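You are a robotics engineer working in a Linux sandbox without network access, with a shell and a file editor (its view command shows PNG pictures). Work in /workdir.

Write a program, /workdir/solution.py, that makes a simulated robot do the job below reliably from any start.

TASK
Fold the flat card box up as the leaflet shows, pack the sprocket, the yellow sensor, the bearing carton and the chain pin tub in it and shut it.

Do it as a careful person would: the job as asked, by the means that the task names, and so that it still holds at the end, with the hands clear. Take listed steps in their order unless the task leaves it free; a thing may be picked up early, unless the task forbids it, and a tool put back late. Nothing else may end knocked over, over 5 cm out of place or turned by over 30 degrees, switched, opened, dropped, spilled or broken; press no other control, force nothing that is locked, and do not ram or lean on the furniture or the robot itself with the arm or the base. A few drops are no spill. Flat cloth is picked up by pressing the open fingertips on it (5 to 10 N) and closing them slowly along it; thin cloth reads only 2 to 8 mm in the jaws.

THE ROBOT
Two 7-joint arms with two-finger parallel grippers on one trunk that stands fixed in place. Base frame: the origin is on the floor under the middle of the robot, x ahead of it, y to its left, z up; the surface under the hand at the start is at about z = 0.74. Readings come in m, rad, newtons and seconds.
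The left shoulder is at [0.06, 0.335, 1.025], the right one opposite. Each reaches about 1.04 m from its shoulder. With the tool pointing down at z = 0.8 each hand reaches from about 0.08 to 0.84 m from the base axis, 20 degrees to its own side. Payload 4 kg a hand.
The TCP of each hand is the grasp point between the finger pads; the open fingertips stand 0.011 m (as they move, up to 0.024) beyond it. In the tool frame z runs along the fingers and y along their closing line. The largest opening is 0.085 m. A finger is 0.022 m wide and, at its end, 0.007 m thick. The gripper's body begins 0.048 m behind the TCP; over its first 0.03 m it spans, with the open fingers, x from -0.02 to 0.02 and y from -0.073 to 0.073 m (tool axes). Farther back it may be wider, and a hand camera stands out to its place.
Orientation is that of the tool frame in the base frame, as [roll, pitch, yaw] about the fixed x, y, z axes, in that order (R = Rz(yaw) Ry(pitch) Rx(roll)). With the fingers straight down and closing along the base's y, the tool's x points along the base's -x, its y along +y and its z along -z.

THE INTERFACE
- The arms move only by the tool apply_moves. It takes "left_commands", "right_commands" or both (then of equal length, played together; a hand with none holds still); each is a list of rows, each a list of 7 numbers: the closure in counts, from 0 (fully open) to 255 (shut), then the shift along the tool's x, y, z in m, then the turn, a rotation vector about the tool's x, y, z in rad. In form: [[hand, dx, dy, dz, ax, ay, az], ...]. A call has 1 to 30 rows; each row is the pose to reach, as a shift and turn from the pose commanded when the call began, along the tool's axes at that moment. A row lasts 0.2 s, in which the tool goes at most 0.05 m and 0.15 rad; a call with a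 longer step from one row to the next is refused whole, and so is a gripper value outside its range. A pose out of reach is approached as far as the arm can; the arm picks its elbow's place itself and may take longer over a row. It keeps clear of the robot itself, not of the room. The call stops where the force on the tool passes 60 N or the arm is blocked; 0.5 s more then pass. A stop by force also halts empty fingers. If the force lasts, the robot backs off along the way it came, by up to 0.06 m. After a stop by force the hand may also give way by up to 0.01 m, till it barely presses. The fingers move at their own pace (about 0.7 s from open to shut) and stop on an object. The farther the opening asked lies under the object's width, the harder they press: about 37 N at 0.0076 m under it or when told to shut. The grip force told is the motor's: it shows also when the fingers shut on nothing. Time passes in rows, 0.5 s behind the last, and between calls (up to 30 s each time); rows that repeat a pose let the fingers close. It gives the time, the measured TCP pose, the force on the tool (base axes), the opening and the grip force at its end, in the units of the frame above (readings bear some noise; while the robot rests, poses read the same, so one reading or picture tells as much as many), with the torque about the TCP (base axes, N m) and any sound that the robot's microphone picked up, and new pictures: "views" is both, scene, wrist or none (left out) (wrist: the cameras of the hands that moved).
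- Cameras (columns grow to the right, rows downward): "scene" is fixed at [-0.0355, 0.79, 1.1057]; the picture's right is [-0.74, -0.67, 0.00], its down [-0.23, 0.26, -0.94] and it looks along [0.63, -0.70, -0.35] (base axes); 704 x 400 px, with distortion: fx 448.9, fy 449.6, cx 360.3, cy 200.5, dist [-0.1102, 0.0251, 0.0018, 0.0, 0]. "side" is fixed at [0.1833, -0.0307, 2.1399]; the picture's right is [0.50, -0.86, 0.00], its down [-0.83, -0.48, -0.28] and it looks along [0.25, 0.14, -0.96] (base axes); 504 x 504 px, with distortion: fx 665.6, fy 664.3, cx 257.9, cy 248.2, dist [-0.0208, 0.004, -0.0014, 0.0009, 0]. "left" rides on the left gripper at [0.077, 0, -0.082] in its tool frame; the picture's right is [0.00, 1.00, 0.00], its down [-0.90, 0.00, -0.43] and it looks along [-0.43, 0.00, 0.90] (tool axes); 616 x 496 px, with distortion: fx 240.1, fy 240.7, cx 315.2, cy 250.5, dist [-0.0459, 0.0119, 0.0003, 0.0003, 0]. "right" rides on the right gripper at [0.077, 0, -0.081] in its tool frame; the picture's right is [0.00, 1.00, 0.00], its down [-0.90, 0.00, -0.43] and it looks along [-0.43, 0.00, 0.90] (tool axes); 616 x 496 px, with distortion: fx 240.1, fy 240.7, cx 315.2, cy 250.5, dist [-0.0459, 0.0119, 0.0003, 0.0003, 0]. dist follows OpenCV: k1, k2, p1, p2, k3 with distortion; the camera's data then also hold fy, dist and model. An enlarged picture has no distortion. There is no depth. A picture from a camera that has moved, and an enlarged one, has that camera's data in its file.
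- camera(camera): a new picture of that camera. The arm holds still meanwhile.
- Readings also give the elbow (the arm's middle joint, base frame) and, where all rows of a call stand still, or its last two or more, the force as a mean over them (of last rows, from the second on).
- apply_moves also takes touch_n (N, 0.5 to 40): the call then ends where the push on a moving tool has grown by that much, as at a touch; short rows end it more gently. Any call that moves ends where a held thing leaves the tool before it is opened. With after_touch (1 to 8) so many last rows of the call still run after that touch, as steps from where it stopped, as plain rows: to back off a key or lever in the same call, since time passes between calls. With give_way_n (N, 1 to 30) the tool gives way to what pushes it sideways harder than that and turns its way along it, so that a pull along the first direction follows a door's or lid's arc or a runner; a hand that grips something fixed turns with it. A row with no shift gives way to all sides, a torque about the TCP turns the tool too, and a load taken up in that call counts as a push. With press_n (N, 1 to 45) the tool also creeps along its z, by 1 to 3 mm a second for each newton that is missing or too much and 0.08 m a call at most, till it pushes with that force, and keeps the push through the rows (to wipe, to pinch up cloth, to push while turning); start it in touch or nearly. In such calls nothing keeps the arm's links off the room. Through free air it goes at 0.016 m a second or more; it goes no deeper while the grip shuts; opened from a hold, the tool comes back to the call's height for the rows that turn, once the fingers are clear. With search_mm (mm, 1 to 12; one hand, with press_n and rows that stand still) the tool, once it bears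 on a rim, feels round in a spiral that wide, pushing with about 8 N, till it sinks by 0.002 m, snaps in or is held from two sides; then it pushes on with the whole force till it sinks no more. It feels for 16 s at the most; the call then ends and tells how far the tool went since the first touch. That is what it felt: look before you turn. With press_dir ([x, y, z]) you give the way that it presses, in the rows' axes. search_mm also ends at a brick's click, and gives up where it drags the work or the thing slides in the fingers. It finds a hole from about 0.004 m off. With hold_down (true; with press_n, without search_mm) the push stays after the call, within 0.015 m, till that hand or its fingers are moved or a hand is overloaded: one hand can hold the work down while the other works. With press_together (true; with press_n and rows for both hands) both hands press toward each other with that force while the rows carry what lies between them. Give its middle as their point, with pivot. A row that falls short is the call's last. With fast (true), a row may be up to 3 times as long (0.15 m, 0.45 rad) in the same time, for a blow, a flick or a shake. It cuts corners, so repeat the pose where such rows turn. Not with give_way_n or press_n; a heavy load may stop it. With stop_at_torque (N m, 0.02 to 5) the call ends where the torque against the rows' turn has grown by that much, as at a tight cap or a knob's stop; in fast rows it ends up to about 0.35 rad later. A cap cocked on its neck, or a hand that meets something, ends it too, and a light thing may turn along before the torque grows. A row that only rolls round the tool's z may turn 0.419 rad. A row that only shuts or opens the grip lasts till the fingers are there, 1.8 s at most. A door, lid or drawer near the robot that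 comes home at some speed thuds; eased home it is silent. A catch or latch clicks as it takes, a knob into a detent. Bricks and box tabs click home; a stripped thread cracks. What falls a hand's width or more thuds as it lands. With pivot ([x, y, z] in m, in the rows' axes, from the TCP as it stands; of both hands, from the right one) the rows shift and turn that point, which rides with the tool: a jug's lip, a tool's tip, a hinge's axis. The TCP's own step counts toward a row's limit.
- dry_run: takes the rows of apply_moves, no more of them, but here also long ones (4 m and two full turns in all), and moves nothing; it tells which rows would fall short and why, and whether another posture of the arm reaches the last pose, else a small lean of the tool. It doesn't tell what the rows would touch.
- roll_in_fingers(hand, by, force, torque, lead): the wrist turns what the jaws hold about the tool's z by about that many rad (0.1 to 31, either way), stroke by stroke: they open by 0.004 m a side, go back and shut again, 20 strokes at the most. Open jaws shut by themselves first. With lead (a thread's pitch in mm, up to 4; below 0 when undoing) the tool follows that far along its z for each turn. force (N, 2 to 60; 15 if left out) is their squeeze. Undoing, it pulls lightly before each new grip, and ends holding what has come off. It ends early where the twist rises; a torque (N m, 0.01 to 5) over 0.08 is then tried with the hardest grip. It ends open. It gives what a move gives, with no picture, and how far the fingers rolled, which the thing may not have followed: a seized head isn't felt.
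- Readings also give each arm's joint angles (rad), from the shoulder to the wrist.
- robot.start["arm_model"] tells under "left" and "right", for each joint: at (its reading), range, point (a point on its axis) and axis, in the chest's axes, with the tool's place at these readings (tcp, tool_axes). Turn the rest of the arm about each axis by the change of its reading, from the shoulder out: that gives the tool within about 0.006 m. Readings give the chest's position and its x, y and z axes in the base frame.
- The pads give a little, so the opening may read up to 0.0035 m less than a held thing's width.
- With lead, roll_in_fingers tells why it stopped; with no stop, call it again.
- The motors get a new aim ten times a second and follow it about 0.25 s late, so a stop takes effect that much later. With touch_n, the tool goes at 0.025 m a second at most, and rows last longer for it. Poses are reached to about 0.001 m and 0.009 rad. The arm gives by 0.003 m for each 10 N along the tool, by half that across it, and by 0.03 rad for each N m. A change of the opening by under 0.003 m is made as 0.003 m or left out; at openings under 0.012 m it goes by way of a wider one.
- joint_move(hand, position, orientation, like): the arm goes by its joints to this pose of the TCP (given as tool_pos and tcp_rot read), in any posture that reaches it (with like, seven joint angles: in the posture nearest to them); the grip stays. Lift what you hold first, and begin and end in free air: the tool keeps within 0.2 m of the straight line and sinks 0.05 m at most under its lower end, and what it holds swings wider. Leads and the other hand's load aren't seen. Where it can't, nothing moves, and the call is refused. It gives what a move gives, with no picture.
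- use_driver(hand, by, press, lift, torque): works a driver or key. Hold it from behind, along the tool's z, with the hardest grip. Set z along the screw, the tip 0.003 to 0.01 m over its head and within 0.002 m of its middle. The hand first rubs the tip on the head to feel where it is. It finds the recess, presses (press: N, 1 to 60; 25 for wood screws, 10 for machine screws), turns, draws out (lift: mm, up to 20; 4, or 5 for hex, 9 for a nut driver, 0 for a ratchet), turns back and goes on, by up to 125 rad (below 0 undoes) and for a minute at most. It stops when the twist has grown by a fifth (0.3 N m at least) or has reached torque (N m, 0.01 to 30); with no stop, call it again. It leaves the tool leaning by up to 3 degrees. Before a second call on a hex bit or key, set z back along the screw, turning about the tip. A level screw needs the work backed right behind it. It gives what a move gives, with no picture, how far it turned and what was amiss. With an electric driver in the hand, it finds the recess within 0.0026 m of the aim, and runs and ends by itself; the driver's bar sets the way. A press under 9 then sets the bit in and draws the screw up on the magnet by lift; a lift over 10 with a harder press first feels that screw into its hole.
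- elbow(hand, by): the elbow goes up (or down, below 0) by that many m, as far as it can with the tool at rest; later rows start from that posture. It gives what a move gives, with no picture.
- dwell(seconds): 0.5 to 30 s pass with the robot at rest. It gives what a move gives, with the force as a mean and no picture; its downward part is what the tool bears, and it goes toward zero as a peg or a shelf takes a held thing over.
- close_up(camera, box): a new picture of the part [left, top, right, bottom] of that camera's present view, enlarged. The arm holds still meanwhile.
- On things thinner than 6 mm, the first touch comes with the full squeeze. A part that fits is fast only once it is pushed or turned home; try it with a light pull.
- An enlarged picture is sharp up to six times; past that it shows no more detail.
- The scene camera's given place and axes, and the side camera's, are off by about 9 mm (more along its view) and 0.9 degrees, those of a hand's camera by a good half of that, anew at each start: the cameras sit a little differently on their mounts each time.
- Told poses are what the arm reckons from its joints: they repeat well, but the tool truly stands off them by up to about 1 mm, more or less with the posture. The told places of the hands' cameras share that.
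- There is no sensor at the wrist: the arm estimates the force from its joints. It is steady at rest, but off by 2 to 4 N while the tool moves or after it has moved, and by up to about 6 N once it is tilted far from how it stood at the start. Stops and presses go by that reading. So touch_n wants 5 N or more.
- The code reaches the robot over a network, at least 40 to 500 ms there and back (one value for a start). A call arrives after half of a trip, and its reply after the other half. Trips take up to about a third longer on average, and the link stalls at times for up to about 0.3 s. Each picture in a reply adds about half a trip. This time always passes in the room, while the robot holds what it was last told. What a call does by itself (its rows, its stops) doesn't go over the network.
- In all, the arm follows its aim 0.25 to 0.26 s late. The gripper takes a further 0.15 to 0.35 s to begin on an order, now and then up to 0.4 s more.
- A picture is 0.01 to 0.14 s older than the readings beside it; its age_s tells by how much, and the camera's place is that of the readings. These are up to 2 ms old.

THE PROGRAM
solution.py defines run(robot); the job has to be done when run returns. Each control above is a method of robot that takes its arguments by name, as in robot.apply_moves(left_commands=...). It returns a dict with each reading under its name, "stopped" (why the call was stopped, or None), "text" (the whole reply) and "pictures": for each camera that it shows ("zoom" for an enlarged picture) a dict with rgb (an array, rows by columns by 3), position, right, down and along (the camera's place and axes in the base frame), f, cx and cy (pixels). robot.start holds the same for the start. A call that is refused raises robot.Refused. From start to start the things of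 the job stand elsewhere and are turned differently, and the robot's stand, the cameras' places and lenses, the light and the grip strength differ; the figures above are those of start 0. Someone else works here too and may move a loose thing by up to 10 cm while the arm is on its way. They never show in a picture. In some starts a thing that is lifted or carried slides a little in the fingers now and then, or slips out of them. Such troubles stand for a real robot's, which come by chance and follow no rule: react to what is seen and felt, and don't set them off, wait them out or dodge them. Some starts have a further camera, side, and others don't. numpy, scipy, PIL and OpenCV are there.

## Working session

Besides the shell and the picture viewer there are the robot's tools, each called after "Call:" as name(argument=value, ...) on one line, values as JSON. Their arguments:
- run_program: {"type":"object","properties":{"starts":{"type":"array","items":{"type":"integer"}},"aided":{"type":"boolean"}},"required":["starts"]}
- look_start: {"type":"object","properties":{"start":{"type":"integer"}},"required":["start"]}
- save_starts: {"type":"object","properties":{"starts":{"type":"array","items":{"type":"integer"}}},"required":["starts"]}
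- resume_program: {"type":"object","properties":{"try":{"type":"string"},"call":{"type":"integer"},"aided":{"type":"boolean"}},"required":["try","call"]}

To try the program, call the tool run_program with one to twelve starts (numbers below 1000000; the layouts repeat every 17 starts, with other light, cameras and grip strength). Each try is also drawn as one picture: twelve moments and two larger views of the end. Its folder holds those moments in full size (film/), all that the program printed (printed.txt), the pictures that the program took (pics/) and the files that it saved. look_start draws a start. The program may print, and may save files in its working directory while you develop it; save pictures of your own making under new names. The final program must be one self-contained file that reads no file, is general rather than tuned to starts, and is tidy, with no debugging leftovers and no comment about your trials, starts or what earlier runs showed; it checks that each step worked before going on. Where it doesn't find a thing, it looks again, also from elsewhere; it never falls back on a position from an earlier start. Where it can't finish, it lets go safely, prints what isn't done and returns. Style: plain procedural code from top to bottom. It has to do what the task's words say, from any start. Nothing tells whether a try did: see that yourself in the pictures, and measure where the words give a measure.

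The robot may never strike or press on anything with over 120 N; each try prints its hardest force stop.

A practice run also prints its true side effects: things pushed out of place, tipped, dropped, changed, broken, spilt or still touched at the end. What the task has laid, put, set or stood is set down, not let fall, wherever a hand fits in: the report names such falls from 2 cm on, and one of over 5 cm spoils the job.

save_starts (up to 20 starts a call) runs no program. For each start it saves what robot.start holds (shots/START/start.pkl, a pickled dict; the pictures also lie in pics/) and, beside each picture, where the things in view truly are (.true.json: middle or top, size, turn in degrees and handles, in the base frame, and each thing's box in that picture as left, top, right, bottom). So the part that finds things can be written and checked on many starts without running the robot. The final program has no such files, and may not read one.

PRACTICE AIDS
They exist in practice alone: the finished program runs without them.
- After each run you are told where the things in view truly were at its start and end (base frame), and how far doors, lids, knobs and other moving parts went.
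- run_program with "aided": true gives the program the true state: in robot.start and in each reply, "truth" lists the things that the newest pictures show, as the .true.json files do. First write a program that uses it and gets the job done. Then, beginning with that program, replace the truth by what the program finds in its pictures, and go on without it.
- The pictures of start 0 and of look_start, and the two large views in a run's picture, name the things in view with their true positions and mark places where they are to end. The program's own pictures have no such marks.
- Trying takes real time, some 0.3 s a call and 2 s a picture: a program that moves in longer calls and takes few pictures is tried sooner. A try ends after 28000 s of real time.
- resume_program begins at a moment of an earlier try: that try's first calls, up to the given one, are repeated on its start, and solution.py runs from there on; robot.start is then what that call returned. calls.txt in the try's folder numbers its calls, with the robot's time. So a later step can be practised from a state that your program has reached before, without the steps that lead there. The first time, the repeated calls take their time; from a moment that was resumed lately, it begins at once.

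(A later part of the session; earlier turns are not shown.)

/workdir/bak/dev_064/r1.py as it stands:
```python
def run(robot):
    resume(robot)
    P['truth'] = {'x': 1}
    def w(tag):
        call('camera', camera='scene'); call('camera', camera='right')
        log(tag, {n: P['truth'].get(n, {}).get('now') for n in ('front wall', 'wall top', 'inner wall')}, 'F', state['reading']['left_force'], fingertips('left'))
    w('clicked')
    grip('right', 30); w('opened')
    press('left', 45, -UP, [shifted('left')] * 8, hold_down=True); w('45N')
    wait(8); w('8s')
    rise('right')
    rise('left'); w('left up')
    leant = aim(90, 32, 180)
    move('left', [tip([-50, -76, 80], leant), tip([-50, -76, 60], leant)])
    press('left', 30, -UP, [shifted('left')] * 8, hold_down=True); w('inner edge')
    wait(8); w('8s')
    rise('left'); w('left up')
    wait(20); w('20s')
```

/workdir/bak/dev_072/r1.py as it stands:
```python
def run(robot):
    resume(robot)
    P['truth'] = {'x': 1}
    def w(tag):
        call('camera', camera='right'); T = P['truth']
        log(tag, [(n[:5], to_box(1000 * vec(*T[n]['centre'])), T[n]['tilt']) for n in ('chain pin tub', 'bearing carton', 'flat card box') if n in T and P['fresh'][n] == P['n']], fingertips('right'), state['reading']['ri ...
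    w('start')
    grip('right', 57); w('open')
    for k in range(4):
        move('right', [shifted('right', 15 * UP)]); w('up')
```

```bash
cd /workdir && cat dev/probe.py dev/r1.py lg sm; ls runs/092_start207 runs/090_start200; ls start0/pics
```

```text
# ================================================================ DEV PROBE
import pickle as _pk, time as _tm
np.set_printoptions(precision=1, suppress=True, linewidth=200)
_LOG = open('log.txt', 'w', buffering=1)
P = {'n': 0, 'truth': {}, 'fresh': {}, 'pics': []}
def log(*a): print('#%d %.0fs' % (P['n'], state['reading']['clock']), *a, file=_LOG)
_call0 = call
_ST = open('states.pkl', 'wb', buffering=0)
def _dump(): _pk.dump((P['n'], {k: v for k, v in state.items() if k not in ('robot',)} | {'reading': {k: v for k, v in state['reading'].items() if k not in ('pictures', 'arm_model', 'truth')}} | {'P': {k: P[k] for k in ('truth', 'fresh')}}), _ST)
def play(poses, _play=play, **options):
    _dump(); P['in'] = 1
    return _play(poses, **options)
def call(control, **arguments):
    if not P.pop('in', 0): _dump()
    r = _call0(control, **arguments)
    P['n'] += 1
    for t in r.get('truth') or []:
        n = t['name'].replace('flat card box ', '')
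        if n in (*PARTS, 'flat card box', 'leaflet') and n in P['truth']:
            d = 1000 * (vec(*t['centre']) - P['truth'][n]['centre'])
            if np.linalg.norm(d) > 15: log('   moved', n, d.round(), 'since #%d' % P['fresh'][n])
        P['truth'][n] = t; P['fresh'][n] = P['n']
    extra = [l for l in r['text'].split('\n') if l.strip() and not l.startswith(('left_', 'right_', 'left joints', 'right joints', 'chest', 'clock', 'truth'))]
    if extra and control not in ('camera', 'close_up'): log('   says:', ' '.join(extra).replace('the commanded pose is now the measured one', '')[:150])
    if control == 'camera' and arguments['camera'] in HANDS:
        h = arguments['camera']
        P['pics'].append(dict(tag='', n=P['n'], hand=h, truth=dict(P['truth']), fresh=dict(P['fresh']), cam={k: v for k, v in r['pictures'][h].items() if k != 'rgb'},
                              state={k: _pk.loads(_pk.dumps(state[k])) for k in ('frame', 'angles', 'mount', 'parts')}))
        _pk.dump(P['pics'], open('meta.pkl', 'wb'))
    return r
def _tn(n): return {'tuck': 'lid flap', 'floor': 'flat card box'}.get(n, n.replace('near', 'left').replace('far', 'right').replace(' wing', ' lid wing'))
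def _ab(n): return ''.join(w[0] for w in n.split()).upper() if ' ' in n else n
def tbox():
    T = P['truth']; new = lambda n: P['fresh'].get(n, -9) >= P['n'] - 1
    if not T: return ''
    b = T.get('flat card box'); e = '?'
    if new('flat card box'): e = '%s y%.1f' % (to_box(1000 * vec(*b['centre']))[:2].round(0) + 0, b['yaw'] - state['frame'][2])
    ch = ''
    for n in PANELS:
        t = T.get(_tn(n))
        if t and 'now' in t and abs(t['now'] - P.setdefault('last', {}).get(n, 0)) > 0.7: P['last'][n] = t['now']; ch += ' %s=%.1f' % (_ab(n), t['now'])
    return 'err' + e + ' true:' + ch
def ts(h, tag=''):
    if P['truth']: call('camera', camera='scene')
    r = state['reading']
    log(tag, h[0], 'tip', fingertips(h).round(0) + 0, 'F', (axes().T @ r[h + '_force']).round(0) + 0, 'w%.1f g%.0f' % (gap(h), r[h + '_grip_force']), tbox())
def _wrap(name, fmt):
    f = globals().get(name)
    if f is None: return
    def g(*a, **k):
        try: r = f(*a, **k)
        except RuntimeError as e: log(name, 'RAISED', e); raise
        log(name, fmt(r, *a, **k)); return r
    globals()[name] = g
def _perr(n):
    t = P['truth'].get(n)
    return '' if not t else 'vis err %s tilt %s' % ((state['parts'][n][0] - 1000 * vec(*t['centre']))[:2].round(0) + 0, t['tilt'])
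_wrap('inspect', lambda r, h, v, *c, **k: '%s %s %s %s %s' % (h[0], 'ok' if r else 'LOST', state['frame'], ' '.join('%s~%.1f' % (_ab(n), state['angles'][n]) for n in c), tbox()))
_wrap('calibrate', lambda r, h, v: '%s %s %s %s %s' % (h[0], r, state['frame'], state['mount'][h], tbox()))
_wrap('survey', lambda r, *a: '%s %s' % (state['frame'], {n[:3]: p[0][:2].round().tolist() for n, p in state['parts'].items()}))
_wrap('work_place', lambda r, *a: r)
_wrap('put', lambda r, n, *a: '%s %s z%.1f' % (n, r, fingertips('right')[2]))
_wrap('pick', lambda r, n, *a: '%s %s w%.1f g%.0f %s' % (n, r, gap('right'), state['reading']['right_grip_force'], _perr(n)))
_wrap('carry', lambda r, n, spot, *a, **k: '%s %s to %s off %s %s' % (n, r, to_base(spot)[:2].round(), (to_box(state['parts'][n][0]) - spot)[:2].round(0) + 0, _perr(n)))
def resume(robot):
    begin(robot); n, s = _pk.loads(_RESUME); P['n'] = n; P.update(s.pop('P')); state.update(s)
def run(robot):
    resume(robot)
    P['truth'] = {'x': 1}
    ok = put('yellow sensor', vec(40, 42, 0), 0)
    grip('right', 41); rise('right')
    state['packed'].add('yellow sensor')
    pack()
#!/bin/bash
# lg [run prefix] [from pattern] [max lines]
cd /workdir; n=$(ls -d runs/* | tail -1 | cut -d/ -f2 | cut -d_ -f1); [ -n "$1" ] && n=$1; for d in runs/${n}*; do echo "== $d"; cat $d/log.txt | sed 's/\[ */[/g; s/  */ /g; s/\. / /g; s/\.\]/]/g; s/\.0\([],]\)/\1/g; s/says: stopped in row/STOP/; s/the held thing left the tool/left/; s/the force on the tool changed.*/touch/' | cut -c1-200 | sed -n "/${2:-.}/,\$p" | head -${3:-500}; grep -v "^$" $d/printed.txt | tail -2 | cut -c1-200; done
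#!/usr/bin/env python3
# sm [run prefix] : compact summary of unusual events
import sys,glob,re
runs=sorted(glob.glob('/workdir/runs/*')); n=sys.argv[1] if sys.argv[1:] else runs[-1].split('/')[-1][:3]
for d in sorted(glob.glob(f'/workdir/runs/{n}*')):
    L=open(d+'/log.txt').read().split('\n'); out=[]; ang={}
    for l in L:
        t=l.split(' ',2)
        if len(t)<3: continue
        m=t[2]
        if m.startswith('inspect'):
            for k,v in re.findall(r'(\w+)~(-?[\d.]+)',m): ang.setdefault(k,[]).append(str(round(float(v))))
        if 'LOST' in m or 'RAISED' in m or ' False' in m or 'out of reach' in m or 'force stop' in m or ('says' in m and 'click' not in m and 'force on the tool changed' not in m): out.append(t[0]+' '+re.sub(r'\s+',' ',m)[:75].replace('says: stopped in row','STOP').replace('the held thing left the tool','left'))
    gaps=[re.search(r'w([\d.]+)',l).group(1) for l in L if re.search(r' (shut|upright) r tip',l)]
    print('==',d.split('/')[-1],'slides',sum('inspect r' in l for l in L[:next((i for i,l in enumerate(L) if 'NS~' in l),0)]),'gaps',gaps,'clicks',sum(l.count('click') for l in L),' '.join(k+':'+','.join(v) for k,v in ang.items()))
    for o in out: print('   ',o)
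runs/090_start200:
calls.txt
film.png
log.txt
meta.pkl
printed.txt
solution.py

runs/092_start207:
calls.txt
film.png
log.txt
meta.pkl
printed.txt
solution.py
000_left.json
000_left.png
000_right.json
000_right.png
000_scene.json
000_scene.png
000_side.json
000_side.png
```

```bash
cd /workdir && ./mk final && cp solution.py bak/final_093.py && grep -n "ts(" solution.py | grep -v "_parts(\|points(\|costs(\|ents(\|ingertips(\|weights(" ; wc -l solution.py; python3 -m pyflakes solution.py 2>/dev/null | head
```

```text
ok
1158 solution.py
```

Call:
run_program(starts=[306,307,308,309,310,311,312,313,314])

```text
start 306: the program ran to its end; ended at 815 s after 363 calls; force stops 0; side effects: none; picture: runs/093_start306/film.png
truly, at the start (base frame, m): flat card box middle [0.524, 0.112, 0.741], turned 34.0 degrees; sprocket middle [0.779, -0.047, 0.752], turned 47.0 degrees; flat card box inside top [0.523, 0.113, 0.743], turned 34.0 degrees; yellow sensor middle [0.587, -0.145, 0.75], turned -126.0 degrees; bearing carton middle [0.432, -0.214, 0.75], turned -14.0 degrees; chain pin tub middle [0.563, -0.245, 0.753], turned -176.0 degrees; flat card box left side middle [0.427, 0.048, 0.741], turned to 0.0 degrees (shut 90.0, open 0.0); flat card box left back ear middle [0.364, 0.144, 0.741], turned to 0.0 degrees (shut 90.0, open 0.0); flat card box back wall middle [0.46, 0.208, 0.741], turned to -0.0 degrees (shut 90.0, open 0.0); flat card box left front ear middle [0.492, -0.05, 0.741], turned to -0.0 degrees (shut 90.0, open 0.0); flat card box front wall middle [0.588, 0.015, 0.741], turned to -0.0 degrees (shut 90.0, open 0.0); flat card box right side middle [0.62, 0.176, 0.741], turned to 0.0 degrees (shut 90.0, open 0.0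); flat card box wall top middle [0.603, -0.007, 0.741], turned to -0.0 degrees (shut 90.0, open 0.0); flat card box left lid wing middle [0.309, 0.244, 0.741], turned to 0.0 degrees (shut 90.0, open 0.0); flat card box right back ear middle [0.556, 0.272, 0.741], turned to 0.0 degrees (shut 90.0, open 0.0); flat card box lid middle [0.398, 0.3, 0.741], turned to -0.0 degrees (shut 90.0, open 0.0)
truly, at the end (base frame, m): flat card box middle [0.53, 0.097, 0.741], turned 0.0 degrees; sprocket middle [0.49, 0.135, 0.755], turned 76.0 degrees; flat card box inside top [0.53, 0.099, 0.743], turned 0.0 degrees; yellow sensor middle [0.567, 0.137, 0.753], turned 90.0 degrees; bearing carton middle [0.494, 0.062, 0.753], turned 90.0 degrees; chain pin tub middle [0.571, 0.065, 0.756], turned -131.0 degrees; flat card box left front ear middle [0.467, 0.009, 0.766], turned to 89.6 degrees (shut 90.0, open 0.0); flat card box wall top middle [0.53, 0.009, 0.789], turned to 93.3 degrees (shut 90.0, open 0.0); flat card box front wall middle [0.53, 0.005, 0.766], turned to 89.4 degrees (shut 90.0, open 0.0); flat card box inner wall middle [0.53, 0.012, 0.765], turned to 85.8 degrees (shut 90.0, open 0.0); flat card box lid flap middle [0.53, 0.017, 0.767], turned to 86.2 degrees (shut 90.0, open 0.0); flat card box left back ear middle [0.465, 0.186, 0.766], turned to 89.4 degrees (shut 90.0, open 0.0); flat card box back wall middle [0.53, 0.19, 0.766], turned to 87.4 degrees (shut 90.0, open 0.0); flat card box right front ear middle [0.592, 0.009, 0.766], turned to 89.6 degrees (shut 90.0, open 0.0); flat card box left side middle [0.438, 0.097, 0.766], turned to 89.6 degrees (shut 90.0, open 0.0); flat card box left lid wing middle [0.443, 0.101, 0.769], turned to 89.3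 degrees (shut 90.0, open 0.0)
truly, parts that move: flat card box left side turns from 90 (shut) to 0 (open) degrees: 0 at the start, 0 to 144.7 on the way, 89.6 at the end; flat card box left back ear turns from 90 (shut) to 0 (open) degrees: 0 at the start, -24 to 157.8 on the way, 89.4 at the end; flat card box back wall turns from 90 (shut) to 0 (open) degrees: -0 at the start, -1.8 to 87.4 on the way, 87.4 at the end; flat card box left front ear turns from 90 (shut) to 0 (open) degrees: -0 at the start, -24 to 158.3 on the way, 89.6 at the end; flat card box front wall turns from 90 (shut) to 0 (open) degrees: -0 at the start, -0.1 to 90.5 on the way, 89.4 at the end; flat card box right side turns from 90 (shut) to 0 (open) degrees: 0 at the start, 0 to 139.6 on the way, 89.6 at the end; flat card box wall top turns from 90 (shut) to 0 (open) degrees: -0 at the start, -0.2 to 94.8 on the way, 93.3 at the end; flat card box left lid wing turns from 90 (shut) to 0 (open) degrees: 0 at the start, 0 to 156.9 on the way, 89.3 at the end
The box is folded, packed and shut.

start 307: the program ran to its end; ended at 904 s after 387 calls; force stops 0; side effects: none; picture: runs/093_start307/film.png
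truly, at the start (base frame, m): flat card box middle [0.525, 0.14, 0.741], turned -27.0 degrees; sprocket middle [0.546, -0.14, 0.752], turned -57.0 degrees; flat card box inside top [0.526, 0.142, 0.743], turned -27.0 degrees; yellow sensor middle [0.441, -0.159, 0.75], turned -142.0 degrees; bearing carton middle [0.687, -0.186, 0.75], turned 45.0 degrees; chain pin tub middle [0.706, -0.275, 0.753], turned -173.0 degrees; flat card box left side middle [0.423, 0.194, 0.741], turned to 0.0 degrees (shut 90.0, open 0.0); flat card box back wall middle [0.579, 0.243, 0.741], turned to -0.0 degrees (shut 90.0, open 0.0); flat card box left back ear middle [0.476, 0.296, 0.741], turned to 0.0 degrees (shut 90.0, open 0.0); flat card box right front ear middle [0.574, -0.017, 0.741], turned to -0.0 degrees (shut 90.0, open 0.0); flat card box inner wall middle [0.447, -0.011, 0.741], turned to 0.0 degrees (shut 90.0, open 0.0); flat card box front wall middle [0.472, 0.038, 0.741], turned to -0.0 degrees (shut 90.0, open 0.0); flat card box right side middle [0.628, 0.087, 0.741], turned to 0.0 degrees (shut 90.0, open 0.0); flat card box left front ear middle [0.369, 0.089, 0.741], turned to -0.0 degrees (shut 90.0, open 0.0); flat card box right back ear middle [0.681, 0.189, 0.741], turned to 0.0 degrees (shut 90.0, open 0.0); flat card box lid middle [0.63, 0.341, 0.741], turned to 0.0 degrees (shut 90.0, open 0.0)
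truly, at the end (base frame, m): flat card box middle [0.538, 0.088, 0.741], turned -1.0 degrees; sprocket middle [0.497, 0.124, 0.755], turned -10.0 degrees; flat card box inside top [0.538, 0.09, 0.743], turned -1.0 degrees; yellow sensor middle [0.581, 0.127, 0.753], turned -91.0 degrees; bearing carton middle [0.502, 0.052, 0.753], turned 179.0 degrees; chain pin tub middle [0.579, 0.055, 0.756], turned -130.0 degrees; flat card box left front ear middle [0.475, 0.0, 0.766], turned to 89.6 degrees (shut 90.0, open 0.0); flat card box wall top middle [0.537, -0.001, 0.789], turned to 92.6 degrees (shut 90.0, open 0.0); flat card box front wall middle [0.537, -0.004, 0.766], turned to 89.4 degrees (shut 90.0, open 0.0); flat card box inner wall middle [0.537, 0.003, 0.766], turned to 86.5 degrees (shut 90.0, open 0.0); flat card box lid flap middle [0.537, 0.008, 0.767], turned to 86.2 degrees (shut 90.0, open 0.0); flat card box left back ear middle [0.475, 0.177, 0.766], turned to 89.4 degrees (shut 90.0, open 0.0); flat card box right front ear middle [0.6, -0.001, 0.766], turned to 89.6 degrees (shut 90.0, open 0.0); flat card box back wall middle [0.54, 0.181, 0.766], turned to 87.4 degrees (shut 90.0, open 0.0); flat card box left side middle [0.447, 0.089, 0.766], turned to 89.5 degrees (shut 90.0, open 0.0); flat card box left lid wing middle [0.451, 0.093, 0.769], turned to 89.6 degrees (shut 90.0, open 0.0)
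truly, parts that move: flat card box left side turns from 90 (shut) to 0 (open) degrees: 0 at the start, 0 to 145 on the way, 89.5 at the end; flat card box back wall turns from 90 (shut) to 0 (open) degrees: -0 at the start, -1.8 to 87.4 on the way, 87.4 at the end; flat card box left back ear turns from 90 (shut) to 0 (open) degrees: 0 at the start, -24.7 to 157.9 on the way, 89.4 at the end; flat card box right front ear turns from 90 (shut) to 0 (open) degrees: -0 at the start, -20.4 to 158.6 on the way, 89.6 at the end; flat card box inner wall turns from 90 (shut) to 0 (open) degrees: 0 at the start, 0 to 108.7 on the way, 86.5 at the end; flat card box front wall turns from 90 (shut) to 0 (open) degrees: -0 at the start, -0.1 to 90.9 on the way, 89.4 at the end; flat card box right side turns from 90 (shut) to 0 (open) degrees: 0 at the start, 0 to 143.4 on the way, 89.5 at the end; flat card box left front ear turns from 90 (shut) to 0 (open) degrees: -0 at the start, -24.7 to 158.7 on the way, 89.6 at the end
The box is folded, packed and shut.

start 308: the program ran to its end; ended at 924 s after 373 calls; force stops 0; side effects: none; picture: runs/093_start308/film.png
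truly, at the start (base frame, m): flat card box middle [0.527, 0.2, 0.741], turned 4.0 degrees; sprocket middle [0.433, -0.311, 0.752], turned -90.0 degrees; flat card box inside top [0.527, 0.202, 0.743], turned 4.0 degrees; yellow sensor middle [0.431, -0.173, 0.75], turned 37.0 degrees; bearing carton middle [0.556, -0.098, 0.75], turned -93.0 degrees; chain pin tub middle [0.528, -0.235, 0.753], turned -155.0 degrees; flat card box front wall middle [0.535, 0.084, 0.741], turned to -0.0 degrees (shut 90.0, open 0.0); flat card box wall top middle [0.537, 0.057, 0.741], turned to -0.0 degrees (shut 90.0, open 0.0); flat card box inner wall middle [0.539, 0.03, 0.741], turned to 0.0 degrees (shut 90.0, open 0.0); flat card box left front ear middle [0.42, 0.074, 0.741], turned to -0.0 degrees (shut 90.0, open 0.0); flat card box right front ear middle [0.65, 0.091, 0.741], turned to -0.0 degrees (shut 90.0, open 0.0); flat card box left side middle [0.411, 0.191, 0.741], turned to 0.0 degrees (shut 90.0, open 0.0); flat card box right side middle [0.642, 0.208, 0.741], turned to 0.0 degrees (shut 90.0, open 0.0); leaflet middle [0.813, 0.02, 0.873], turned -92.0 degrees; flat card box back wall middle [0.518, 0.315, 0.741], turned to -0.0 degrees (shut 90.0, open 0.0); flat card box left back ear middle [0.403, 0.306, 0.741], turned to 0.0 degrees (shut 90.0, open 0.0)
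truly, at the end (base frame, m): flat card box middle [0.5, 0.137, 0.741], turned 0.0 degrees; sprocket middle [0.458, 0.176, 0.755], turned -45.0 degrees; flat card box inside top [0.5, 0.139, 0.743], turned 0.0 degrees; yellow sensor middle [0.536, 0.178, 0.753], turned 90.0 degrees; bearing carton middle [0.463, 0.101, 0.753], turned -1.0 degrees; chain pin tub middle [0.539, 0.105, 0.756], turned -105.0 degrees; flat card box left back ear middle [0.436, 0.226, 0.766], turned to 89.4 degrees (shut 90.0, open 0.0); flat card box back wall middle [0.501, 0.23, 0.766], turned to 87.4 degrees (shut 90.0, open 0.0); flat card box wall top middle [0.499, 0.049, 0.79], turned to 90.1 degrees (shut 90.0, open 0.0); flat card box left front ear middle [0.437, 0.049, 0.766], turned to 89.6 degrees (shut 90.0, open 0.0); flat card box right back ear middle [0.565, 0.225, 0.766], turned to 89.4 degrees (shut 90.0, open 0.0); flat card box front wall middle [0.499, 0.045, 0.766], turned to 89.4 degrees (shut 90.0, open 0.0); flat card box inner wall middle [0.499, 0.052, 0.766], turned to 89.0 degrees (shut 90.0, open 0.0); flat card box lid flap middle [0.499, 0.057, 0.768], turned to 86.4 degrees (shut 90.0, open 0.0); flat card box lid middle [0.5, 0.144, 0.788], turned to 93.3 degrees (shut 90.0, open 0.0); flat card box left lid wing middle [0.413, 0.142, 0.77], turned to 89.7 degrees (shut 90.0, open 0.0)
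truly, parts that move: flat card box front wall turns from 90 (shut) to 0 (open) degrees: -0 at the start, -0.1 to 90.5 on the way, 89.4 at the end; flat card box wall top turns from 90 (shut) to 0 (open) degrees: -0 at the start, -0.2 to 93.6 on the way, 90.1 at the end; flat card box inner wall turns from 90 (shut) to 0 (open) degrees: 0 at the start, -0.6 to 119.4 on the way, 89 at the end; flat card box left front ear turns from 90 (shut) to 0 (open) degrees: -0 at the start, -27.9 to 158.7 on the way, 89.6 at the end; flat card box right front ear turns from 90 (shut) to 0 (open) degrees: -0 at the start, -22.1 to 158.7 on the way, 89.6 at the end; flat card box left side turns from 90 (shut) to 0 (open) degrees: 0 at the start, 0 to 146.4 on the way, 89.2 at the end; flat card box right side turns from 90 (shut) to 0 (open) degrees: 0 at the start, 0 to 144 on the way, 89.3 at the end; flat card box back wall turns from 90 (shut) to 0 (open) degrees: -0 at the start, -1.7 to 87.4 on the way, 87.4 at the end
The box is folded, packed and shut.

start 309: the program ran to its end; ended at 845 s after 383 calls; force stops 0; side effects: none; picture: runs/093_start309/film.png
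truly, at the start (base frame, m): flat card box middle [0.399, 0.15, 0.741], turned -23.0 degrees; sprocket middle [0.647, -0.079, 0.752], turned 9.0 degrees; flat card box inside top [0.399, 0.151, 0.743], turned -23.0 degrees; yellow sensor middle [0.311, -0.225, 0.75], turned 96.0 degrees; bearing carton middle [0.417, -0.088, 0.75], turned 38.0 degrees; chain pin tub middle [0.419, -0.177, 0.753], turned 0.0 degrees; flat card box right side middle [0.505, 0.104, 0.741], turned to 0.0 degrees (shut 90.0, open 0.0); flat card box right back ear middle [0.55, 0.21, 0.741], turned to 0.0 degrees (shut 90.0, open 0.0); flat card box back wall middle [0.444, 0.256, 0.741], turned to -0.0 degrees (shut 90.0, open 0.0); leaflet middle [0.769, 0.195, 0.873], turned -97.0 degrees; flat card box right front ear middle [0.459, -0.004, 0.741], turned to -0.0 degrees (shut 90.0, open 0.0); flat card box right lid wing middle [0.586, 0.319, 0.741], turned to 0.0 degrees (shut 90.0, open 0.0); flat card box front wall middle [0.353, 0.043, 0.741], turned to -0.0 degrees (shut 90.0, open 0.0); flat card box wall top middle [0.343, 0.018, 0.741], turned to -0.0 degrees (shut 90.0, open 0.0); flat card box lid middle [0.487, 0.358, 0.741], turned to 0.0 degrees (shut 90.0, open 0.0); flat card box left side middle [0.292, 0.195, 0.741], turned to 0.0 degrees (shut 90.0, open 0.0)
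truly, at the end (base frame, m): flat card box middle [0.498, 0.138, 0.741], turned -2.0 degrees; sprocket middle [0.458, 0.176, 0.755], turned 60.0 degrees; flat card box inside top [0.498, 0.139, 0.743], turned -2.0 degrees; yellow sensor middle [0.532, 0.177, 0.753], turned 88.0 degrees; bearing carton middle [0.462, 0.102, 0.753], turned 178.0 degrees; chain pin tub middle [0.538, 0.102, 0.756], turned 43.0 degrees; flat card box left back ear middle [0.436, 0.228, 0.766], turned to 89.4 degrees (shut 90.0, open 0.0); flat card box back wall middle [0.501, 0.23, 0.766], turned to 87.4 degrees (shut 90.0, open 0.0); flat card box wall top middle [0.496, 0.049, 0.789], turned to 92.1 degrees (shut 90.0, open 0.0); flat card box left front ear middle [0.433, 0.051, 0.766], turned to 89.6 degrees (shut 90.0, open 0.0); flat card box right back ear middle [0.565, 0.224, 0.766], turned to 89.4 degrees (shut 90.0, open 0.0); flat card box front wall middle [0.496, 0.046, 0.766], turned to 89.4 degrees (shut 90.0, open 0.0); flat card box inner wall middle [0.496, 0.053, 0.766], turned to 87.0 degrees (shut 90.0, open 0.0); flat card box lid flap middle [0.496, 0.057, 0.768], turned to 86.5 degrees (shut 90.0, open 0.0); flat card box left lid wing middle [0.411, 0.144, 0.77], turned to 89.7 degrees (shut 90.0, open 0.0); flat card box lid middle [0.498, 0.145, 0.789], turned to 93.2 degrees (shut 90.0, open 0.0)
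truly, parts that move: flat card box right side turns from 90 (shut) to 0 (open) degrees: 0 at the start, 0 to 143.9 on the way, 89.4 at the end; flat card box right back ear turns from 90 (shut) to 0 (open) degrees: 0 at the start, -21.8 to 157.2 on the way, 89.4 at the end; flat card box back wall turns from 90 (shut) to 0 (open) degrees: -0 at the start, -1.7 to 87.4 on the way, 87.4 at the end; flat card box right front ear turns from 90 (shut) to 0 (open) degrees: -0 at the start, -21.8 to 159.4 on the way, 89.6 at the end; flat card box right lid wing turns from 90 (shut) to 0 (open) degrees: 0 at the start, 0 to 153 on the way, 90.8 at the end; flat card box front wall turns from 90 (shut) to 0 (open) degrees: -0 at the start, -0.1 to 90.5 on the way, 89.4 at the end; flat card box wall top turns from 90 (shut) to 0 (open) degrees: -0 at the start, -0.3 to 96.2 on the way, 92.1 at the end; flat card box lid turns from 90 (shut) to 0 (open) degrees: 0 at the start, -1.2 to 93.2 on the way, 93.2 at the end
The box is folded, packed and shut.

start 310: the program ran to its end; ended at 838 s after 361 calls; force stops 0; side effects: none; picture: runs/093_start310/film.png
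truly, at the start (base frame, m): flat card box middle [0.468, 0.154, 0.741], turned -9.0 degrees; sprocket middle [0.304, -0.171, 0.752], turned 46.0 degrees; flat card box inside top [0.468, 0.156, 0.743], turned -9.0 degrees; yellow sensor middle [0.442, -0.372, 0.75], turned -66.0 degrees; bearing carton middle [0.439, -0.1, 0.75], turned -109.0 degrees; chain pin tub middle [0.403, -0.204, 0.753], turned 39.0 degrees; flat card box right side middle [0.583, 0.137, 0.741], turned to 0.0 degrees (shut 90.0, open 0.0); flat card box back wall middle [0.485, 0.269, 0.741], turned to -0.0 degrees (shut 90.0, open 0.0); flat card box right back ear middle [0.599, 0.251, 0.741], turned to 0.0 degrees (shut 90.0, open 0.0); flat card box front wall middle [0.451, 0.04, 0.741], turned to -0.0 degrees (shut 90.0, open 0.0); leaflet middle [0.767, 0.11, 0.873], turned -92.0 degrees; flat card box right front ear middle [0.565, 0.021, 0.741], turned to -0.0 degrees (shut 90.0, open 0.0); flat card box left side middle [0.354, 0.172, 0.741], turned to 0.0 degrees (shut 90.0, open 0.0); flat card box wall top middle [0.447, 0.013, 0.741], turned to -0.0 degrees (shut 90.0, open 0.0); flat card box left back ear middle [0.371, 0.285, 0.741], turned to 0.0 degrees (shut 90.0, open 0.0); flat card box inner wall middle [0.443, -0.014, 0.741], turned to 0.0 degrees (shut 90.0, open 0.0)
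truly, at the end (base frame, m): flat card box middle [0.499, 0.139, 0.741], turned -2.0 degrees; sprocket middle [0.46, 0.179, 0.755], turned 155.0 degrees; flat card box inside top [0.499, 0.141, 0.743], turned -2.0 degrees; yellow sensor middle [0.541, 0.18, 0.753], turned -92.0 degrees; bearing carton middle [0.462, 0.104, 0.753], turned -2.0 degrees; chain pin tub middle [0.539, 0.106, 0.756], turned 81.0 degrees; flat card box left back ear middle [0.437, 0.23, 0.766], turned to 89.4 degrees (shut 90.0, open 0.0); flat card box back wall middle [0.502, 0.232, 0.766], turned to 87.4 degrees (shut 90.0, open 0.0); flat card box wall top middle [0.496, 0.051, 0.789], turned to 91.7 degrees (shut 90.0, open 0.0); flat card box right back ear middle [0.567, 0.226, 0.766], turned to 89.4 degrees (shut 90.0, open 0.0); flat card box left front ear middle [0.433, 0.053, 0.766], turned to 89.6 degrees (shut 90.0, open 0.0); flat card box front wall middle [0.496, 0.048, 0.766], turned to 89.4 degrees (shut 90.0, open 0.0); flat card box inner wall middle [0.496, 0.055, 0.766], turned to 87.4 degrees (shut 90.0, open 0.0); flat card box lid flap middle [0.496, 0.059, 0.77], turned to 87.0 degrees (shut 90.0, open 0.0); flat card box left lid wing middle [0.412, 0.146, 0.771], turned to 89.6 degrees (shut 90.0, open 0.0); flat card box lid middle [0.499, 0.147, 0.789], turned to 92.6 degrees (shut 90.0, open 0.0)
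truly, parts that move: flat card box right side turns from 90 (shut) to 0 (open) degrees: 0 at the start, 0 to 140.4 on the way, 89.4 at the end; flat card box back wall turns from 90 (shut) to 0 (open) degrees: -0 at the start, -1 to 87.4 on the way, 87.4 at the end; flat card box right back ear turns from 90 (shut) to 0 (open) degrees: 0 at the start, -12.3 to 156.9 on the way, 89.4 at the end; flat card box front wall turns from 90 (shut) to 0 (open) degrees: -0 at the start, -0.1 to 90.6 on the way, 89.4 at the end; flat card box right front ear turns from 90 (shut) to 0 (open) degrees: -0 at the start, -12.3 to 158.9 on the way, 89.6 at the end; flat card box left side turns from 90 (shut) to 0 (open) degrees: 0 at the start, 0 to 145.5 on the way, 89.4 at the end; flat card box wall top turns from 90 (shut) to 0 (open) degrees: -0 at the start, -0.2 to 96.7 on the way, 91.7 at the end; flat card box left back ear turns from 90 (shut) to 0 (open) degrees: 0 at the start, -26.1 to 157.2 on the way, 89.4 at the end
The box is folded, packed and shut.

start 311: the program ran to its end; ended at 860 s after 371 calls; force stops 0; side effects: none; picture: runs/093_start311/film.png
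truly, at the start (base frame, m): flat card box middle [0.459, 0.078, 0.741], turned 40.0 degrees; sprocket middle [0.337, -0.108, 0.752], turned 111.0 degrees; flat card box inside top [0.458, 0.079, 0.743], turned 40.0 degrees; yellow sensor middle [0.39, -0.355, 0.75], turned -165.0 degrees; bearing carton middle [0.567, -0.165, 0.75], turned 2.0 degrees; chain pin tub middle [0.33, -0.222, 0.753], turned -44.0 degrees; flat card box left side middle [0.371, 0.004, 0.741], turned to 0.0 degrees (shut 90.0, open 0.0); flat card box left back ear middle [0.297, 0.092, 0.741], turned to 0.0 degrees (shut 90.0, open 0.0); flat card box back wall middle [0.384, 0.167, 0.741], turned to -0.0 degrees (shut 90.0, open 0.0); flat card box left front ear middle [0.447, -0.086, 0.741], turned to -0.0 degrees (shut 90.0, open 0.0); flat card box front wall middle [0.534, -0.01, 0.741], turned to -0.0 degrees (shut 90.0, open 0.0); flat card box wall top middle [0.551, -0.031, 0.741], turned to -0.0 degrees (shut 90.0, open 0.0); flat card box left lid wing middle [0.23, 0.185, 0.741], turned to 0.0 degrees (shut 90.0, open 0.0); flat card box right side middle [0.548, 0.153, 0.741], turned to 0.0 degrees (shut 90.0, open 0.0); flat card box inner wall middle [0.569, -0.052, 0.741], turned to 0.0 degrees (shut 90.0, open 0.0); flat card box lid middle [0.313, 0.251, 0.741], turned to -0.0 degrees (shut 90.0, open 0.0)
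truly, at the end (base frame, m): flat card box middle [0.5, 0.131, 0.741], turned 1.0 degrees; sprocket middle [0.457, 0.167, 0.755], turned 151.0 degrees; flat card box inside top [0.5, 0.132, 0.743], turned 1.0 degrees; yellow sensor middle [0.535, 0.174, 0.753], turned 91.0 degrees; bearing carton middle [0.465, 0.094, 0.753], turned 91.0 degrees; chain pin tub middle [0.542, 0.1, 0.756], turned 1.0 degrees; flat card box left back ear middle [0.434, 0.218, 0.766], turned to 89.4 degrees (shut 90.0, open 0.0); flat card box back wall middle [0.499, 0.223, 0.766], turned to 87.3 degrees (shut 90.0, open 0.0); flat card box wall top middle [0.502, 0.042, 0.79], turned to 89.7 degrees (shut 90.0, open 0.0); flat card box left front ear middle [0.439, 0.041, 0.766], turned to 89.6 degrees (shut 90.0, open 0.0); flat card box front wall middle [0.502, 0.039, 0.766], turned to 89.4 degrees (shut 90.0, open 0.0); flat card box inner wall middle [0.502, 0.046, 0.766], turned to 89.5 degrees (shut 90.0, open 0.0); flat card box lid flap middle [0.502, 0.05, 0.77], turned to 87.0 degrees (shut 90.0, open 0.0); flat card box lid middle [0.5, 0.138, 0.79], turned to 92.5 degrees (shut 90.0, open 0.0); flat card box left lid wing middle [0.413, 0.133, 0.771], turned to 89.5 degrees (shut 90.0, open 0.0); flat card box left side middle [0.408, 0.129, 0.766], turned to 89.2 degrees (shut 90.0, open 0.0)
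truly, parts that move: flat card box left side turns from 90 (shut) to 0 (open) degrees: 0 at the start, 0 to 144.2 on the way, 89.2 at the end; flat card box left back ear turns from 90 (shut) to 0 (open) degrees: 0 at the start, -22.8 to 157.8 on the way, 89.4 at the end; flat card box back wall turns from 90 (shut) to 0 (open) degrees: -0 at the start, -1.8 to 87.3 on the way, 87.3 at the end; flat card box left front ear turns from 90 (shut) to 0 (open) degrees: -0 at the start, -22.8 to 158.8 on the way, 89.6 at the end; flat card box front wall turns from 90 (shut) to 0 (open) degrees: -0 at the start, -0.1 to 90.6 on the way, 89.4 at the end; flat card box wall top turns from 90 (shut) to 0 (open) degrees: -0 at the start, -0.2 to 91.7 on the way, 89.7 at the end; flat card box left lid wing turns from 90 (shut) to 0 (open) degrees: 0 at the start, 0 to 157.7 on the way, 89.5 at the end; flat card box right side turns from 90 (shut) to 0 (open) degrees: 0 at the start, 0 to 143.8 on the way, 89.2 at the end
The box is folded, packed and shut.

start 312: the program ran to its end; ended at 833 s after 365 calls; force stops 0; side effects: none; picture: runs/093_start312/film.png
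truly, at the start (base frame, m): flat card box middle [0.492, 0.168, 0.741], turned 41.0 degrees; sprocket middle [0.438, -0.298, 0.752], turned -139.0 degrees; flat card box inside top [0.49, 0.169, 0.743], turned 41.0 degrees; yellow sensor middle [0.608, -0.114, 0.75], turned -76.0 degrees; bearing carton middle [0.492, -0.114, 0.75], turned -27.0 degrees; chain pin tub middle [0.35, -0.246, 0.753], turned -160.0 degrees; flat card box front wall middle [0.567, 0.08, 0.741], turned to -0.0 degrees (shut 90.0, open 0.0); flat card box right side middle [0.579, 0.243, 0.741], turned to 0.0 degrees (shut 90.0, open 0.0); flat card box wall top middle [0.585, 0.059, 0.741], turned to -0.0 degrees (shut 90.0, open 0.0); flat card box left side middle [0.404, 0.092, 0.741], turned to 0.0 degrees (shut 90.0, open 0.0); flat card box right front ear middle [0.656, 0.154, 0.741], turned to -0.0 degrees (shut 90.0, open 0.0); flat card box back wall middle [0.416, 0.255, 0.741], turned to -0.0 degrees (shut 90.0, open 0.0); flat card box inner wall middle [0.602, 0.038, 0.741], turned to 0.0 degrees (shut 90.0, open 0.0); flat card box left front ear middle [0.48, 0.003, 0.741], turned to -0.0 degrees (shut 90.0, open 0.0); flat card box right back ear middle [0.504, 0.33, 0.741], turned to 0.0 degrees (shut 90.0, open 0.0); flat card box left back ear middle [0.329, 0.18, 0.741], turned to 0.0 degrees (shut 90.0, open 0.0)
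truly, at the end (base frame, m): flat card box middle [0.504, 0.138, 0.741], turned 0.0 degrees; sprocket middle [0.463, 0.176, 0.755], turned -94.0 degrees; flat card box inside top [0.504, 0.14, 0.743], turned 0.0 degrees; yellow sensor middle [0.546, 0.177, 0.753], turned -91.0 degrees; bearing carton middle [0.467, 0.103, 0.753], turned -1.0 degrees; chain pin tub middle [0.543, 0.105, 0.756], turned -116.0 degrees; flat card box left back ear middle [0.44, 0.227, 0.766], turned to 89.4 degrees (shut 90.0, open 0.0); flat card box back wall middle [0.505, 0.231, 0.766], turned to 87.4 degrees (shut 90.0, open 0.0); flat card box wall top middle [0.503, 0.049, 0.789], turned to 91.8 degrees (shut 90.0, open 0.0); flat card box left front ear middle [0.441, 0.05, 0.766], turned to 89.6 degrees (shut 90.0, open 0.0); flat card box right back ear middle [0.57, 0.226, 0.766], turned to 89.4 degrees (shut 90.0, open 0.0); flat card box front wall middle [0.503, 0.046, 0.766], turned to 89.4 degrees (shut 90.0, open 0.0); flat card box inner wall middle [0.503, 0.053, 0.766], turned to 87.4 degrees (shut 90.0, open 0.0); flat card box lid flap middle [0.504, 0.058, 0.769], turned to 86.8 degrees (shut 90.0, open 0.0); flat card box left lid wing middle [0.417, 0.143, 0.77], turned to 90.0 degrees (shut 90.0, open 0.0); flat card box lid middle [0.504, 0.145, 0.789], turned to 92.8 degrees (shut 90.0, open 0.0)
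truly, parts that move: flat card box front wall turns from 90 (shut) to 0 (open) degrees: -0 at the start, -0.1 to 90.7 on the way, 89.4 at the end; flat card box right side turns from 90 (shut) to 0 (open) degrees: 0 at the start, 0 to 140 on the way, 89.4 at the end; flat card box wall top turns from 90 (shut) to 0 (open) degrees: -0 at the start, -0.1 to 96 on the way, 91.8 at the end; flat card box left side turns from 90 (shut) to 0 (open) degrees: 0 at the start, 0 to 144.3 on the way, 89.4 at the end; flat card box right front ear turns from 90 (shut) to 0 (open) degrees: -0 at the start, -11.4 to 159 on the way, 89.6 at the end; flat card box back wall turns from 90 (shut) to 0 (open) degrees: -0 at the start, -1.8 to 87.4 on the way, 87.4 at the end; flat card box inner wall turns from 90 (shut) to 0 (open) degrees: 0 at the start, 0 to 111.6 on the way, 87.4 at the end; flat card box left front ear turns from 90 (shut) to 0 (open) degrees: -0 at the start, -22.9 to 159.7 on the way, 89.6 at the end
The box is folded, packed and shut.

start 313: the program ran to its end; ended at 838 s after 378 calls; force stops 0; side effects: none; picture: runs/093_start313/film.png
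truly, at the start (base frame, m): flat card box middle [0.564, 0.136, 0.741], turned 26.0 degrees; sprocket middle [0.54, -0.089, 0.752], turned 130.0 degrees; flat card box inside top [0.563, 0.137, 0.743], turned 26.0 degrees; yellow sensor middle [0.415, -0.216, 0.75], turned -128.0 degrees; bearing carton middle [0.616, -0.291, 0.75], turned 136.0 degrees; chain pin tub middle [0.512, -0.189, 0.753], turned 88.0 degrees; flat card box back wall middle [0.512, 0.24, 0.741], turned to -0.0 degrees (shut 90.0, open 0.0); flat card box left back ear middle [0.409, 0.188, 0.741], turned to 0.0 degrees (shut 90.0, open 0.0); flat card box left side middle [0.46, 0.084, 0.741], turned to 0.0 degrees (shut 90.0, open 0.0); flat card box right back ear middle [0.616, 0.29, 0.741], turned to 0.0 degrees (shut 90.0, open 0.0); flat card box right side middle [0.667, 0.187, 0.741], turned to 0.0 degrees (shut 90.0, open 0.0); flat card box lid middle [0.463, 0.339, 0.741], turned to 0.0 degrees (shut 90.0, open 0.0); flat card box left lid wing middle [0.367, 0.294, 0.741], turned to 0.0 degrees (shut 90.0, open 0.0); flat card box front wall middle [0.615, 0.032, 0.741], turned to -0.0 degrees (shut 90.0, open 0.0); flat card box left front ear middle [0.512, -0.021, 0.741], turned to -0.0 degrees (shut 90.0, open 0.0); flat card box right lid wing middle [0.557, 0.388, 0.741], turned to 0.0 degrees (shut 90.0, open 0.0)
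truly, at the end (base frame, m): flat card box middle [0.535, 0.096, 0.741], turned 0.0 degrees; sprocket middle [0.493, 0.133, 0.755], turned 172.0 degrees; flat card box inside top [0.535, 0.097, 0.743], turned 0.0 degrees; yellow sensor middle [0.578, 0.136, 0.753], turned -90.0 degrees; bearing carton middle [0.499, 0.06, 0.753], turned -89.0 degrees; chain pin tub middle [0.576, 0.064, 0.756], turned 141.0 degrees; flat card box left front ear middle [0.473, 0.008, 0.766], turned to 89.6 degrees (shut 90.0, open 0.0); flat card box wall top middle [0.535, 0.007, 0.789], turned to 92.7 degrees (shut 90.0, open 0.0); flat card box front wall middle [0.535, 0.004, 0.766], turned to 89.4 degrees (shut 90.0, open 0.0); flat card box inner wall middle [0.535, 0.011, 0.766], turned to 86.4 degrees (shut 90.0, open 0.0); flat card box lid flap middle [0.535, 0.015, 0.769], turned to 86.7 degrees (shut 90.0, open 0.0); flat card box left back ear middle [0.471, 0.185, 0.766], turned to 89.4 degrees (shut 90.0, open 0.0); flat card box back wall middle [0.536, 0.188, 0.766], turned to 87.4 degrees (shut 90.0, open 0.0); flat card box right front ear middle [0.597, 0.007, 0.766], turned to 89.6 degrees (shut 90.0, open 0.0); flat card box left side middle [0.444, 0.096, 0.766], turned to 89.5 degrees (shut 90.0, open 0.0); flat card box left lid wing middle [0.448, 0.1, 0.77], turned to 89.7 degrees (shut 90.0, open 0.0)
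truly, parts that move: flat card box back wall turns from 90 (shut) to 0 (open) degrees: -0 at the start, -2.2 to 87.4 on the way, 87.4 at the end; flat card box left back ear turns from 90 (shut) to 0 (open) degrees: 0 at the start, -18.7 to 157.7 on the way, 89.4 at the end; flat card box left side turns from 90 (shut) to 0 (open) degrees: 0 at the start, 0 to 142.7 on the way, 89.5 at the end; flat card box right back ear turns from 90 (shut) to 0 (open) degrees: 0 at the start, -12.7 to 156.2 on the way, 89.4 at the end; flat card box right side turns from 90 (shut) to 0 (open) degrees: 0 at the start, 0 to 140.6 on the way, 89.5 at the end; flat card box lid turns from 90 (shut) to 0 (open) degrees: 0 at the start, -1.2 to 92.9 on the way, 92.9 at the end; flat card box left lid wing turns from 90 (shut) to 0 (open) degrees: 0 at the start, 0 to 157.4 on the way, 89.7 at the end; flat card box front wall turns from 90 (shut) to 0 (open) degrees: -0 at the start, -0.1 to 90.5 on the way, 89.4 at the end
The box is folded, packed and shut.

start 314: the program ran to its end; ended at 1002 s after 402 calls; force stops 0; side effects: none; picture: runs/093_start314/film.png
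truly, at the start (base frame, m): flat card box middle [0.418, 0.023, 0.741], turned -11.0 degrees; sprocket middle [0.495, -0.224, 0.752], turned 13.0 degrees; flat card box inside top [0.418, 0.025, 0.743], turned -11.0 degrees; yellow sensor middle [0.362, -0.299, 0.75], turned -94.0 degrees; bearing carton middle [0.581, -0.165, 0.75], turned -56.0 degrees; chain pin tub middle [0.593, -0.31, 0.753], turned 47.0 degrees; flat card box left side middle [0.304, 0.045, 0.741], turned to 0.0 degrees (shut 90.0, open 0.0); flat card box front wall middle [0.396, -0.09, 0.741], turned to -0.0 degrees (shut 90.0, open 0.0); flat card box left front ear middle [0.282, -0.07, 0.741], turned to -0.0 degrees (shut 90.0, open 0.0); flat card box wall top middle [0.391, -0.117, 0.741], turned to -0.0 degrees (shut 90.0, open 0.0); flat card box back wall middle [0.439, 0.137, 0.741], turned to -0.0 degrees (shut 90.0, open 0.0); flat card box left back ear middle [0.326, 0.158, 0.741], turned to 0.0 degrees (shut 90.0, open 0.0); flat card box right side middle [0.531, 0.002, 0.741], turned to 0.0 degrees (shut 90.0, open 0.0); flat card box inner wall middle [0.386, -0.144, 0.741], turned to 0.0 degrees (shut 90.0, open 0.0); flat card box right front ear middle [0.509, -0.114, 0.741], turned to -0.0 degrees (shut 90.0, open 0.0); flat card box right back ear middle [0.553, 0.115, 0.741], turned to 0.0 degrees (shut 90.0, open 0.0)
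truly, at the end (base frame, m): flat card box middle [0.501, 0.13, 0.741], turned -1.0 degrees; sprocket middle [0.46, 0.166, 0.755], turned 62.0 degrees; flat card box inside top [0.501, 0.131, 0.743], turned -1.0 degrees; yellow sensor middle [0.546, 0.17, 0.753], turned -90.0 degrees; bearing carton middle [0.465, 0.091, 0.753], turned 90.0 degrees; chain pin tub middle [0.542, 0.098, 0.756], turned 91.0 degrees; flat card box left back ear middle [0.437, 0.219, 0.766], turned to 89.4 degrees (shut 90.0, open 0.0); flat card box back wall middle [0.502, 0.222, 0.766], turned to 87.4 degrees (shut 90.0, open 0.0); flat card box wall top middle [0.5, 0.041, 0.79], turned to 88.7 degrees (shut 90.0, open 0.0); flat card box left front ear middle [0.437, 0.042, 0.766], turned to 89.6 degrees (shut 90.0, open 0.0); flat card box front wall middle [0.5, 0.038, 0.766], turned to 89.4 degrees (shut 90.0, open 0.0); flat card box inner wall middle [0.5, 0.045, 0.766], turned to 90.4 degrees (shut 90.0, open 0.0); flat card box right back ear middle [0.567, 0.217, 0.766], turned to 89.4 degrees (shut 90.0, open 0.0); flat card box lid flap middle [0.5, 0.05, 0.769], turned to 86.8 degrees (shut 90.0, open 0.0); flat card box right front ear middle [0.563, 0.041, 0.766], turned to 89.6 degrees (shut 90.0, open 0.0); flat card box left lid wing middle [0.414, 0.135, 0.77], turned to 89.4 degrees (shut 90.0, open 0.0)
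truly, parts that move: flat card box left side turns from 90 (shut) to 0 (open) degrees: 0 at the start, 0 to 146.6 on the way, 89.1 at the end; flat card box front wall turns from 90 (shut) to 0 (open) degrees: -0 at the start, -0.1 to 90.7 on the way, 89.4 at the end; flat card box left front ear turns from 90 (shut) to 0 (open) degrees: -0 at the start, -27.9 to 159.4 on the way, 89.6 at the end; flat card box wall top turns from 90 (shut) to 0 (open) degrees: -0 at the start, -0.2 to 90.8 on the way, 88.7 at the end; flat card box back wall turns from 90 (shut) to 0 (open) degrees: -0 at the start, -1.8 to 87.4 on the way, 87.4 at the end; flat card box left back ear turns from 90 (shut) to 0 (open) degrees: 0 at the start, -27.9 to 156.8 on the way, 89.4 at the end; flat card box right side turns from 90 (shut) to 0 (open) degrees: 0 at the start, 0 to 143.5 on the way, 89.2 at the end; flat card box inner wall turns from 90 (shut) to 0 (open) degrees: 0 at the start, 0 to 123.3 on the way, 90.4 at the end
The box is folded, packed and shut.
```

View /workdir/runs/093_start311/film.png

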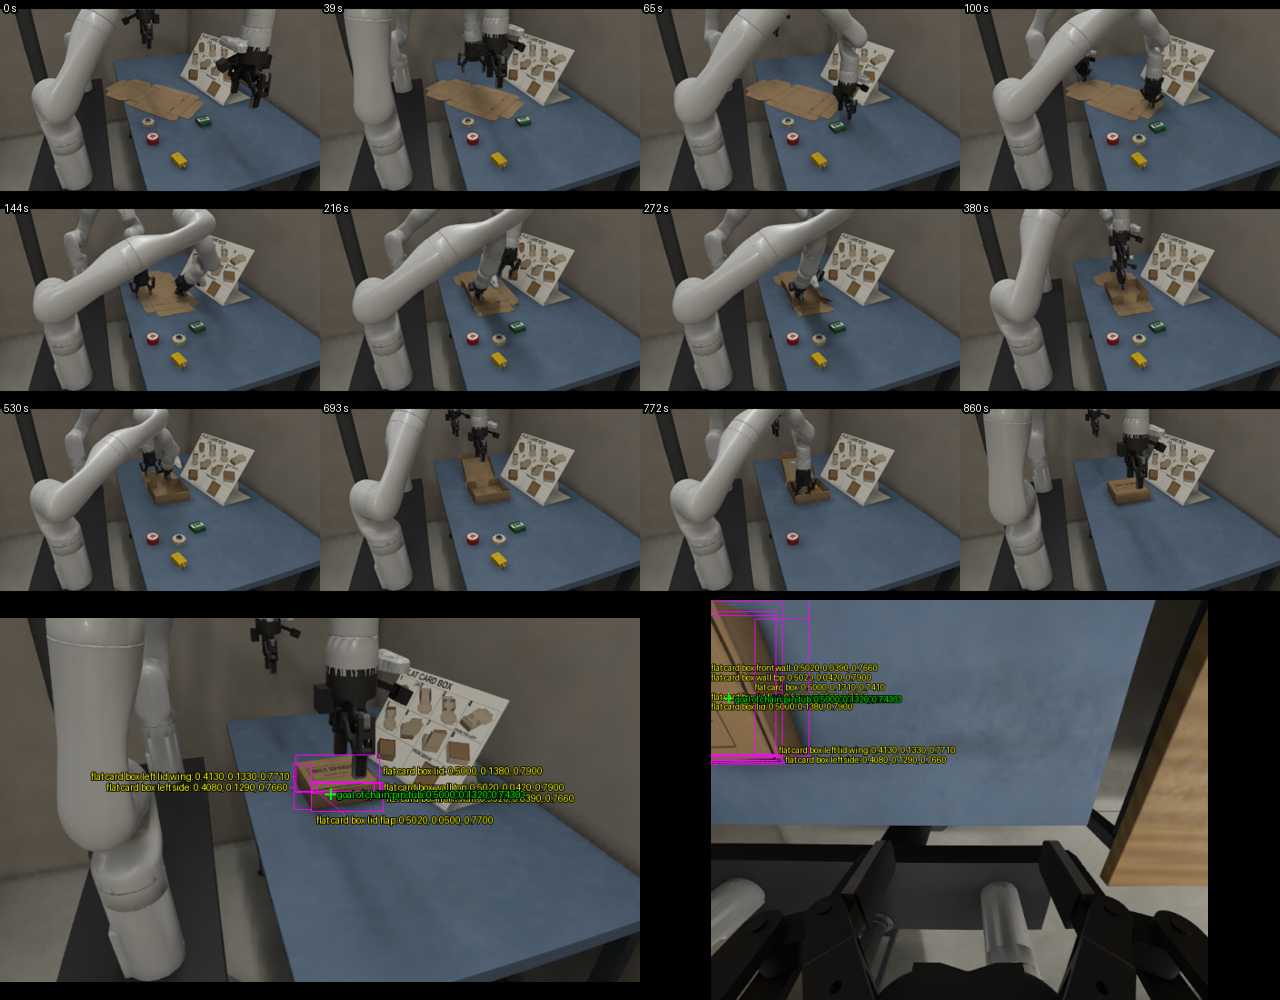

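```bash
cd /workdir; for d in runs/093*; do echo $d; cat $d/printed.txt; done; ls runs/093_start311 runs/093_start311/film
```

```text
runs/093_start306
The box is folded, packed and shut.
runs/093_start307
The box is folded, packed and shut.
runs/093_start308
The box is folded, packed and shut.
runs/093_start309
The box is folded, packed and shut.
runs/093_start310
The box is folded, packed and shut.
runs/093_start311
The box is folded, packed and shut.
runs/093_start312
The box is folded, packed and shut.
runs/093_start313
The box is folded, packed and shut.
runs/093_start314
The box is folded, packed and shut.
runs/093_start311:
calls.txt
film
film.png
pics
printed.txt
solution.py

runs/093_start311/film:
00_0s.png
01_39s.png
02_65s.png
03_100s.png
04_144s.png
05_216s.png
06_272s.png
07_380s.png
08_530s.png
09_693s.png
10_772s.png
11_860s.png
```

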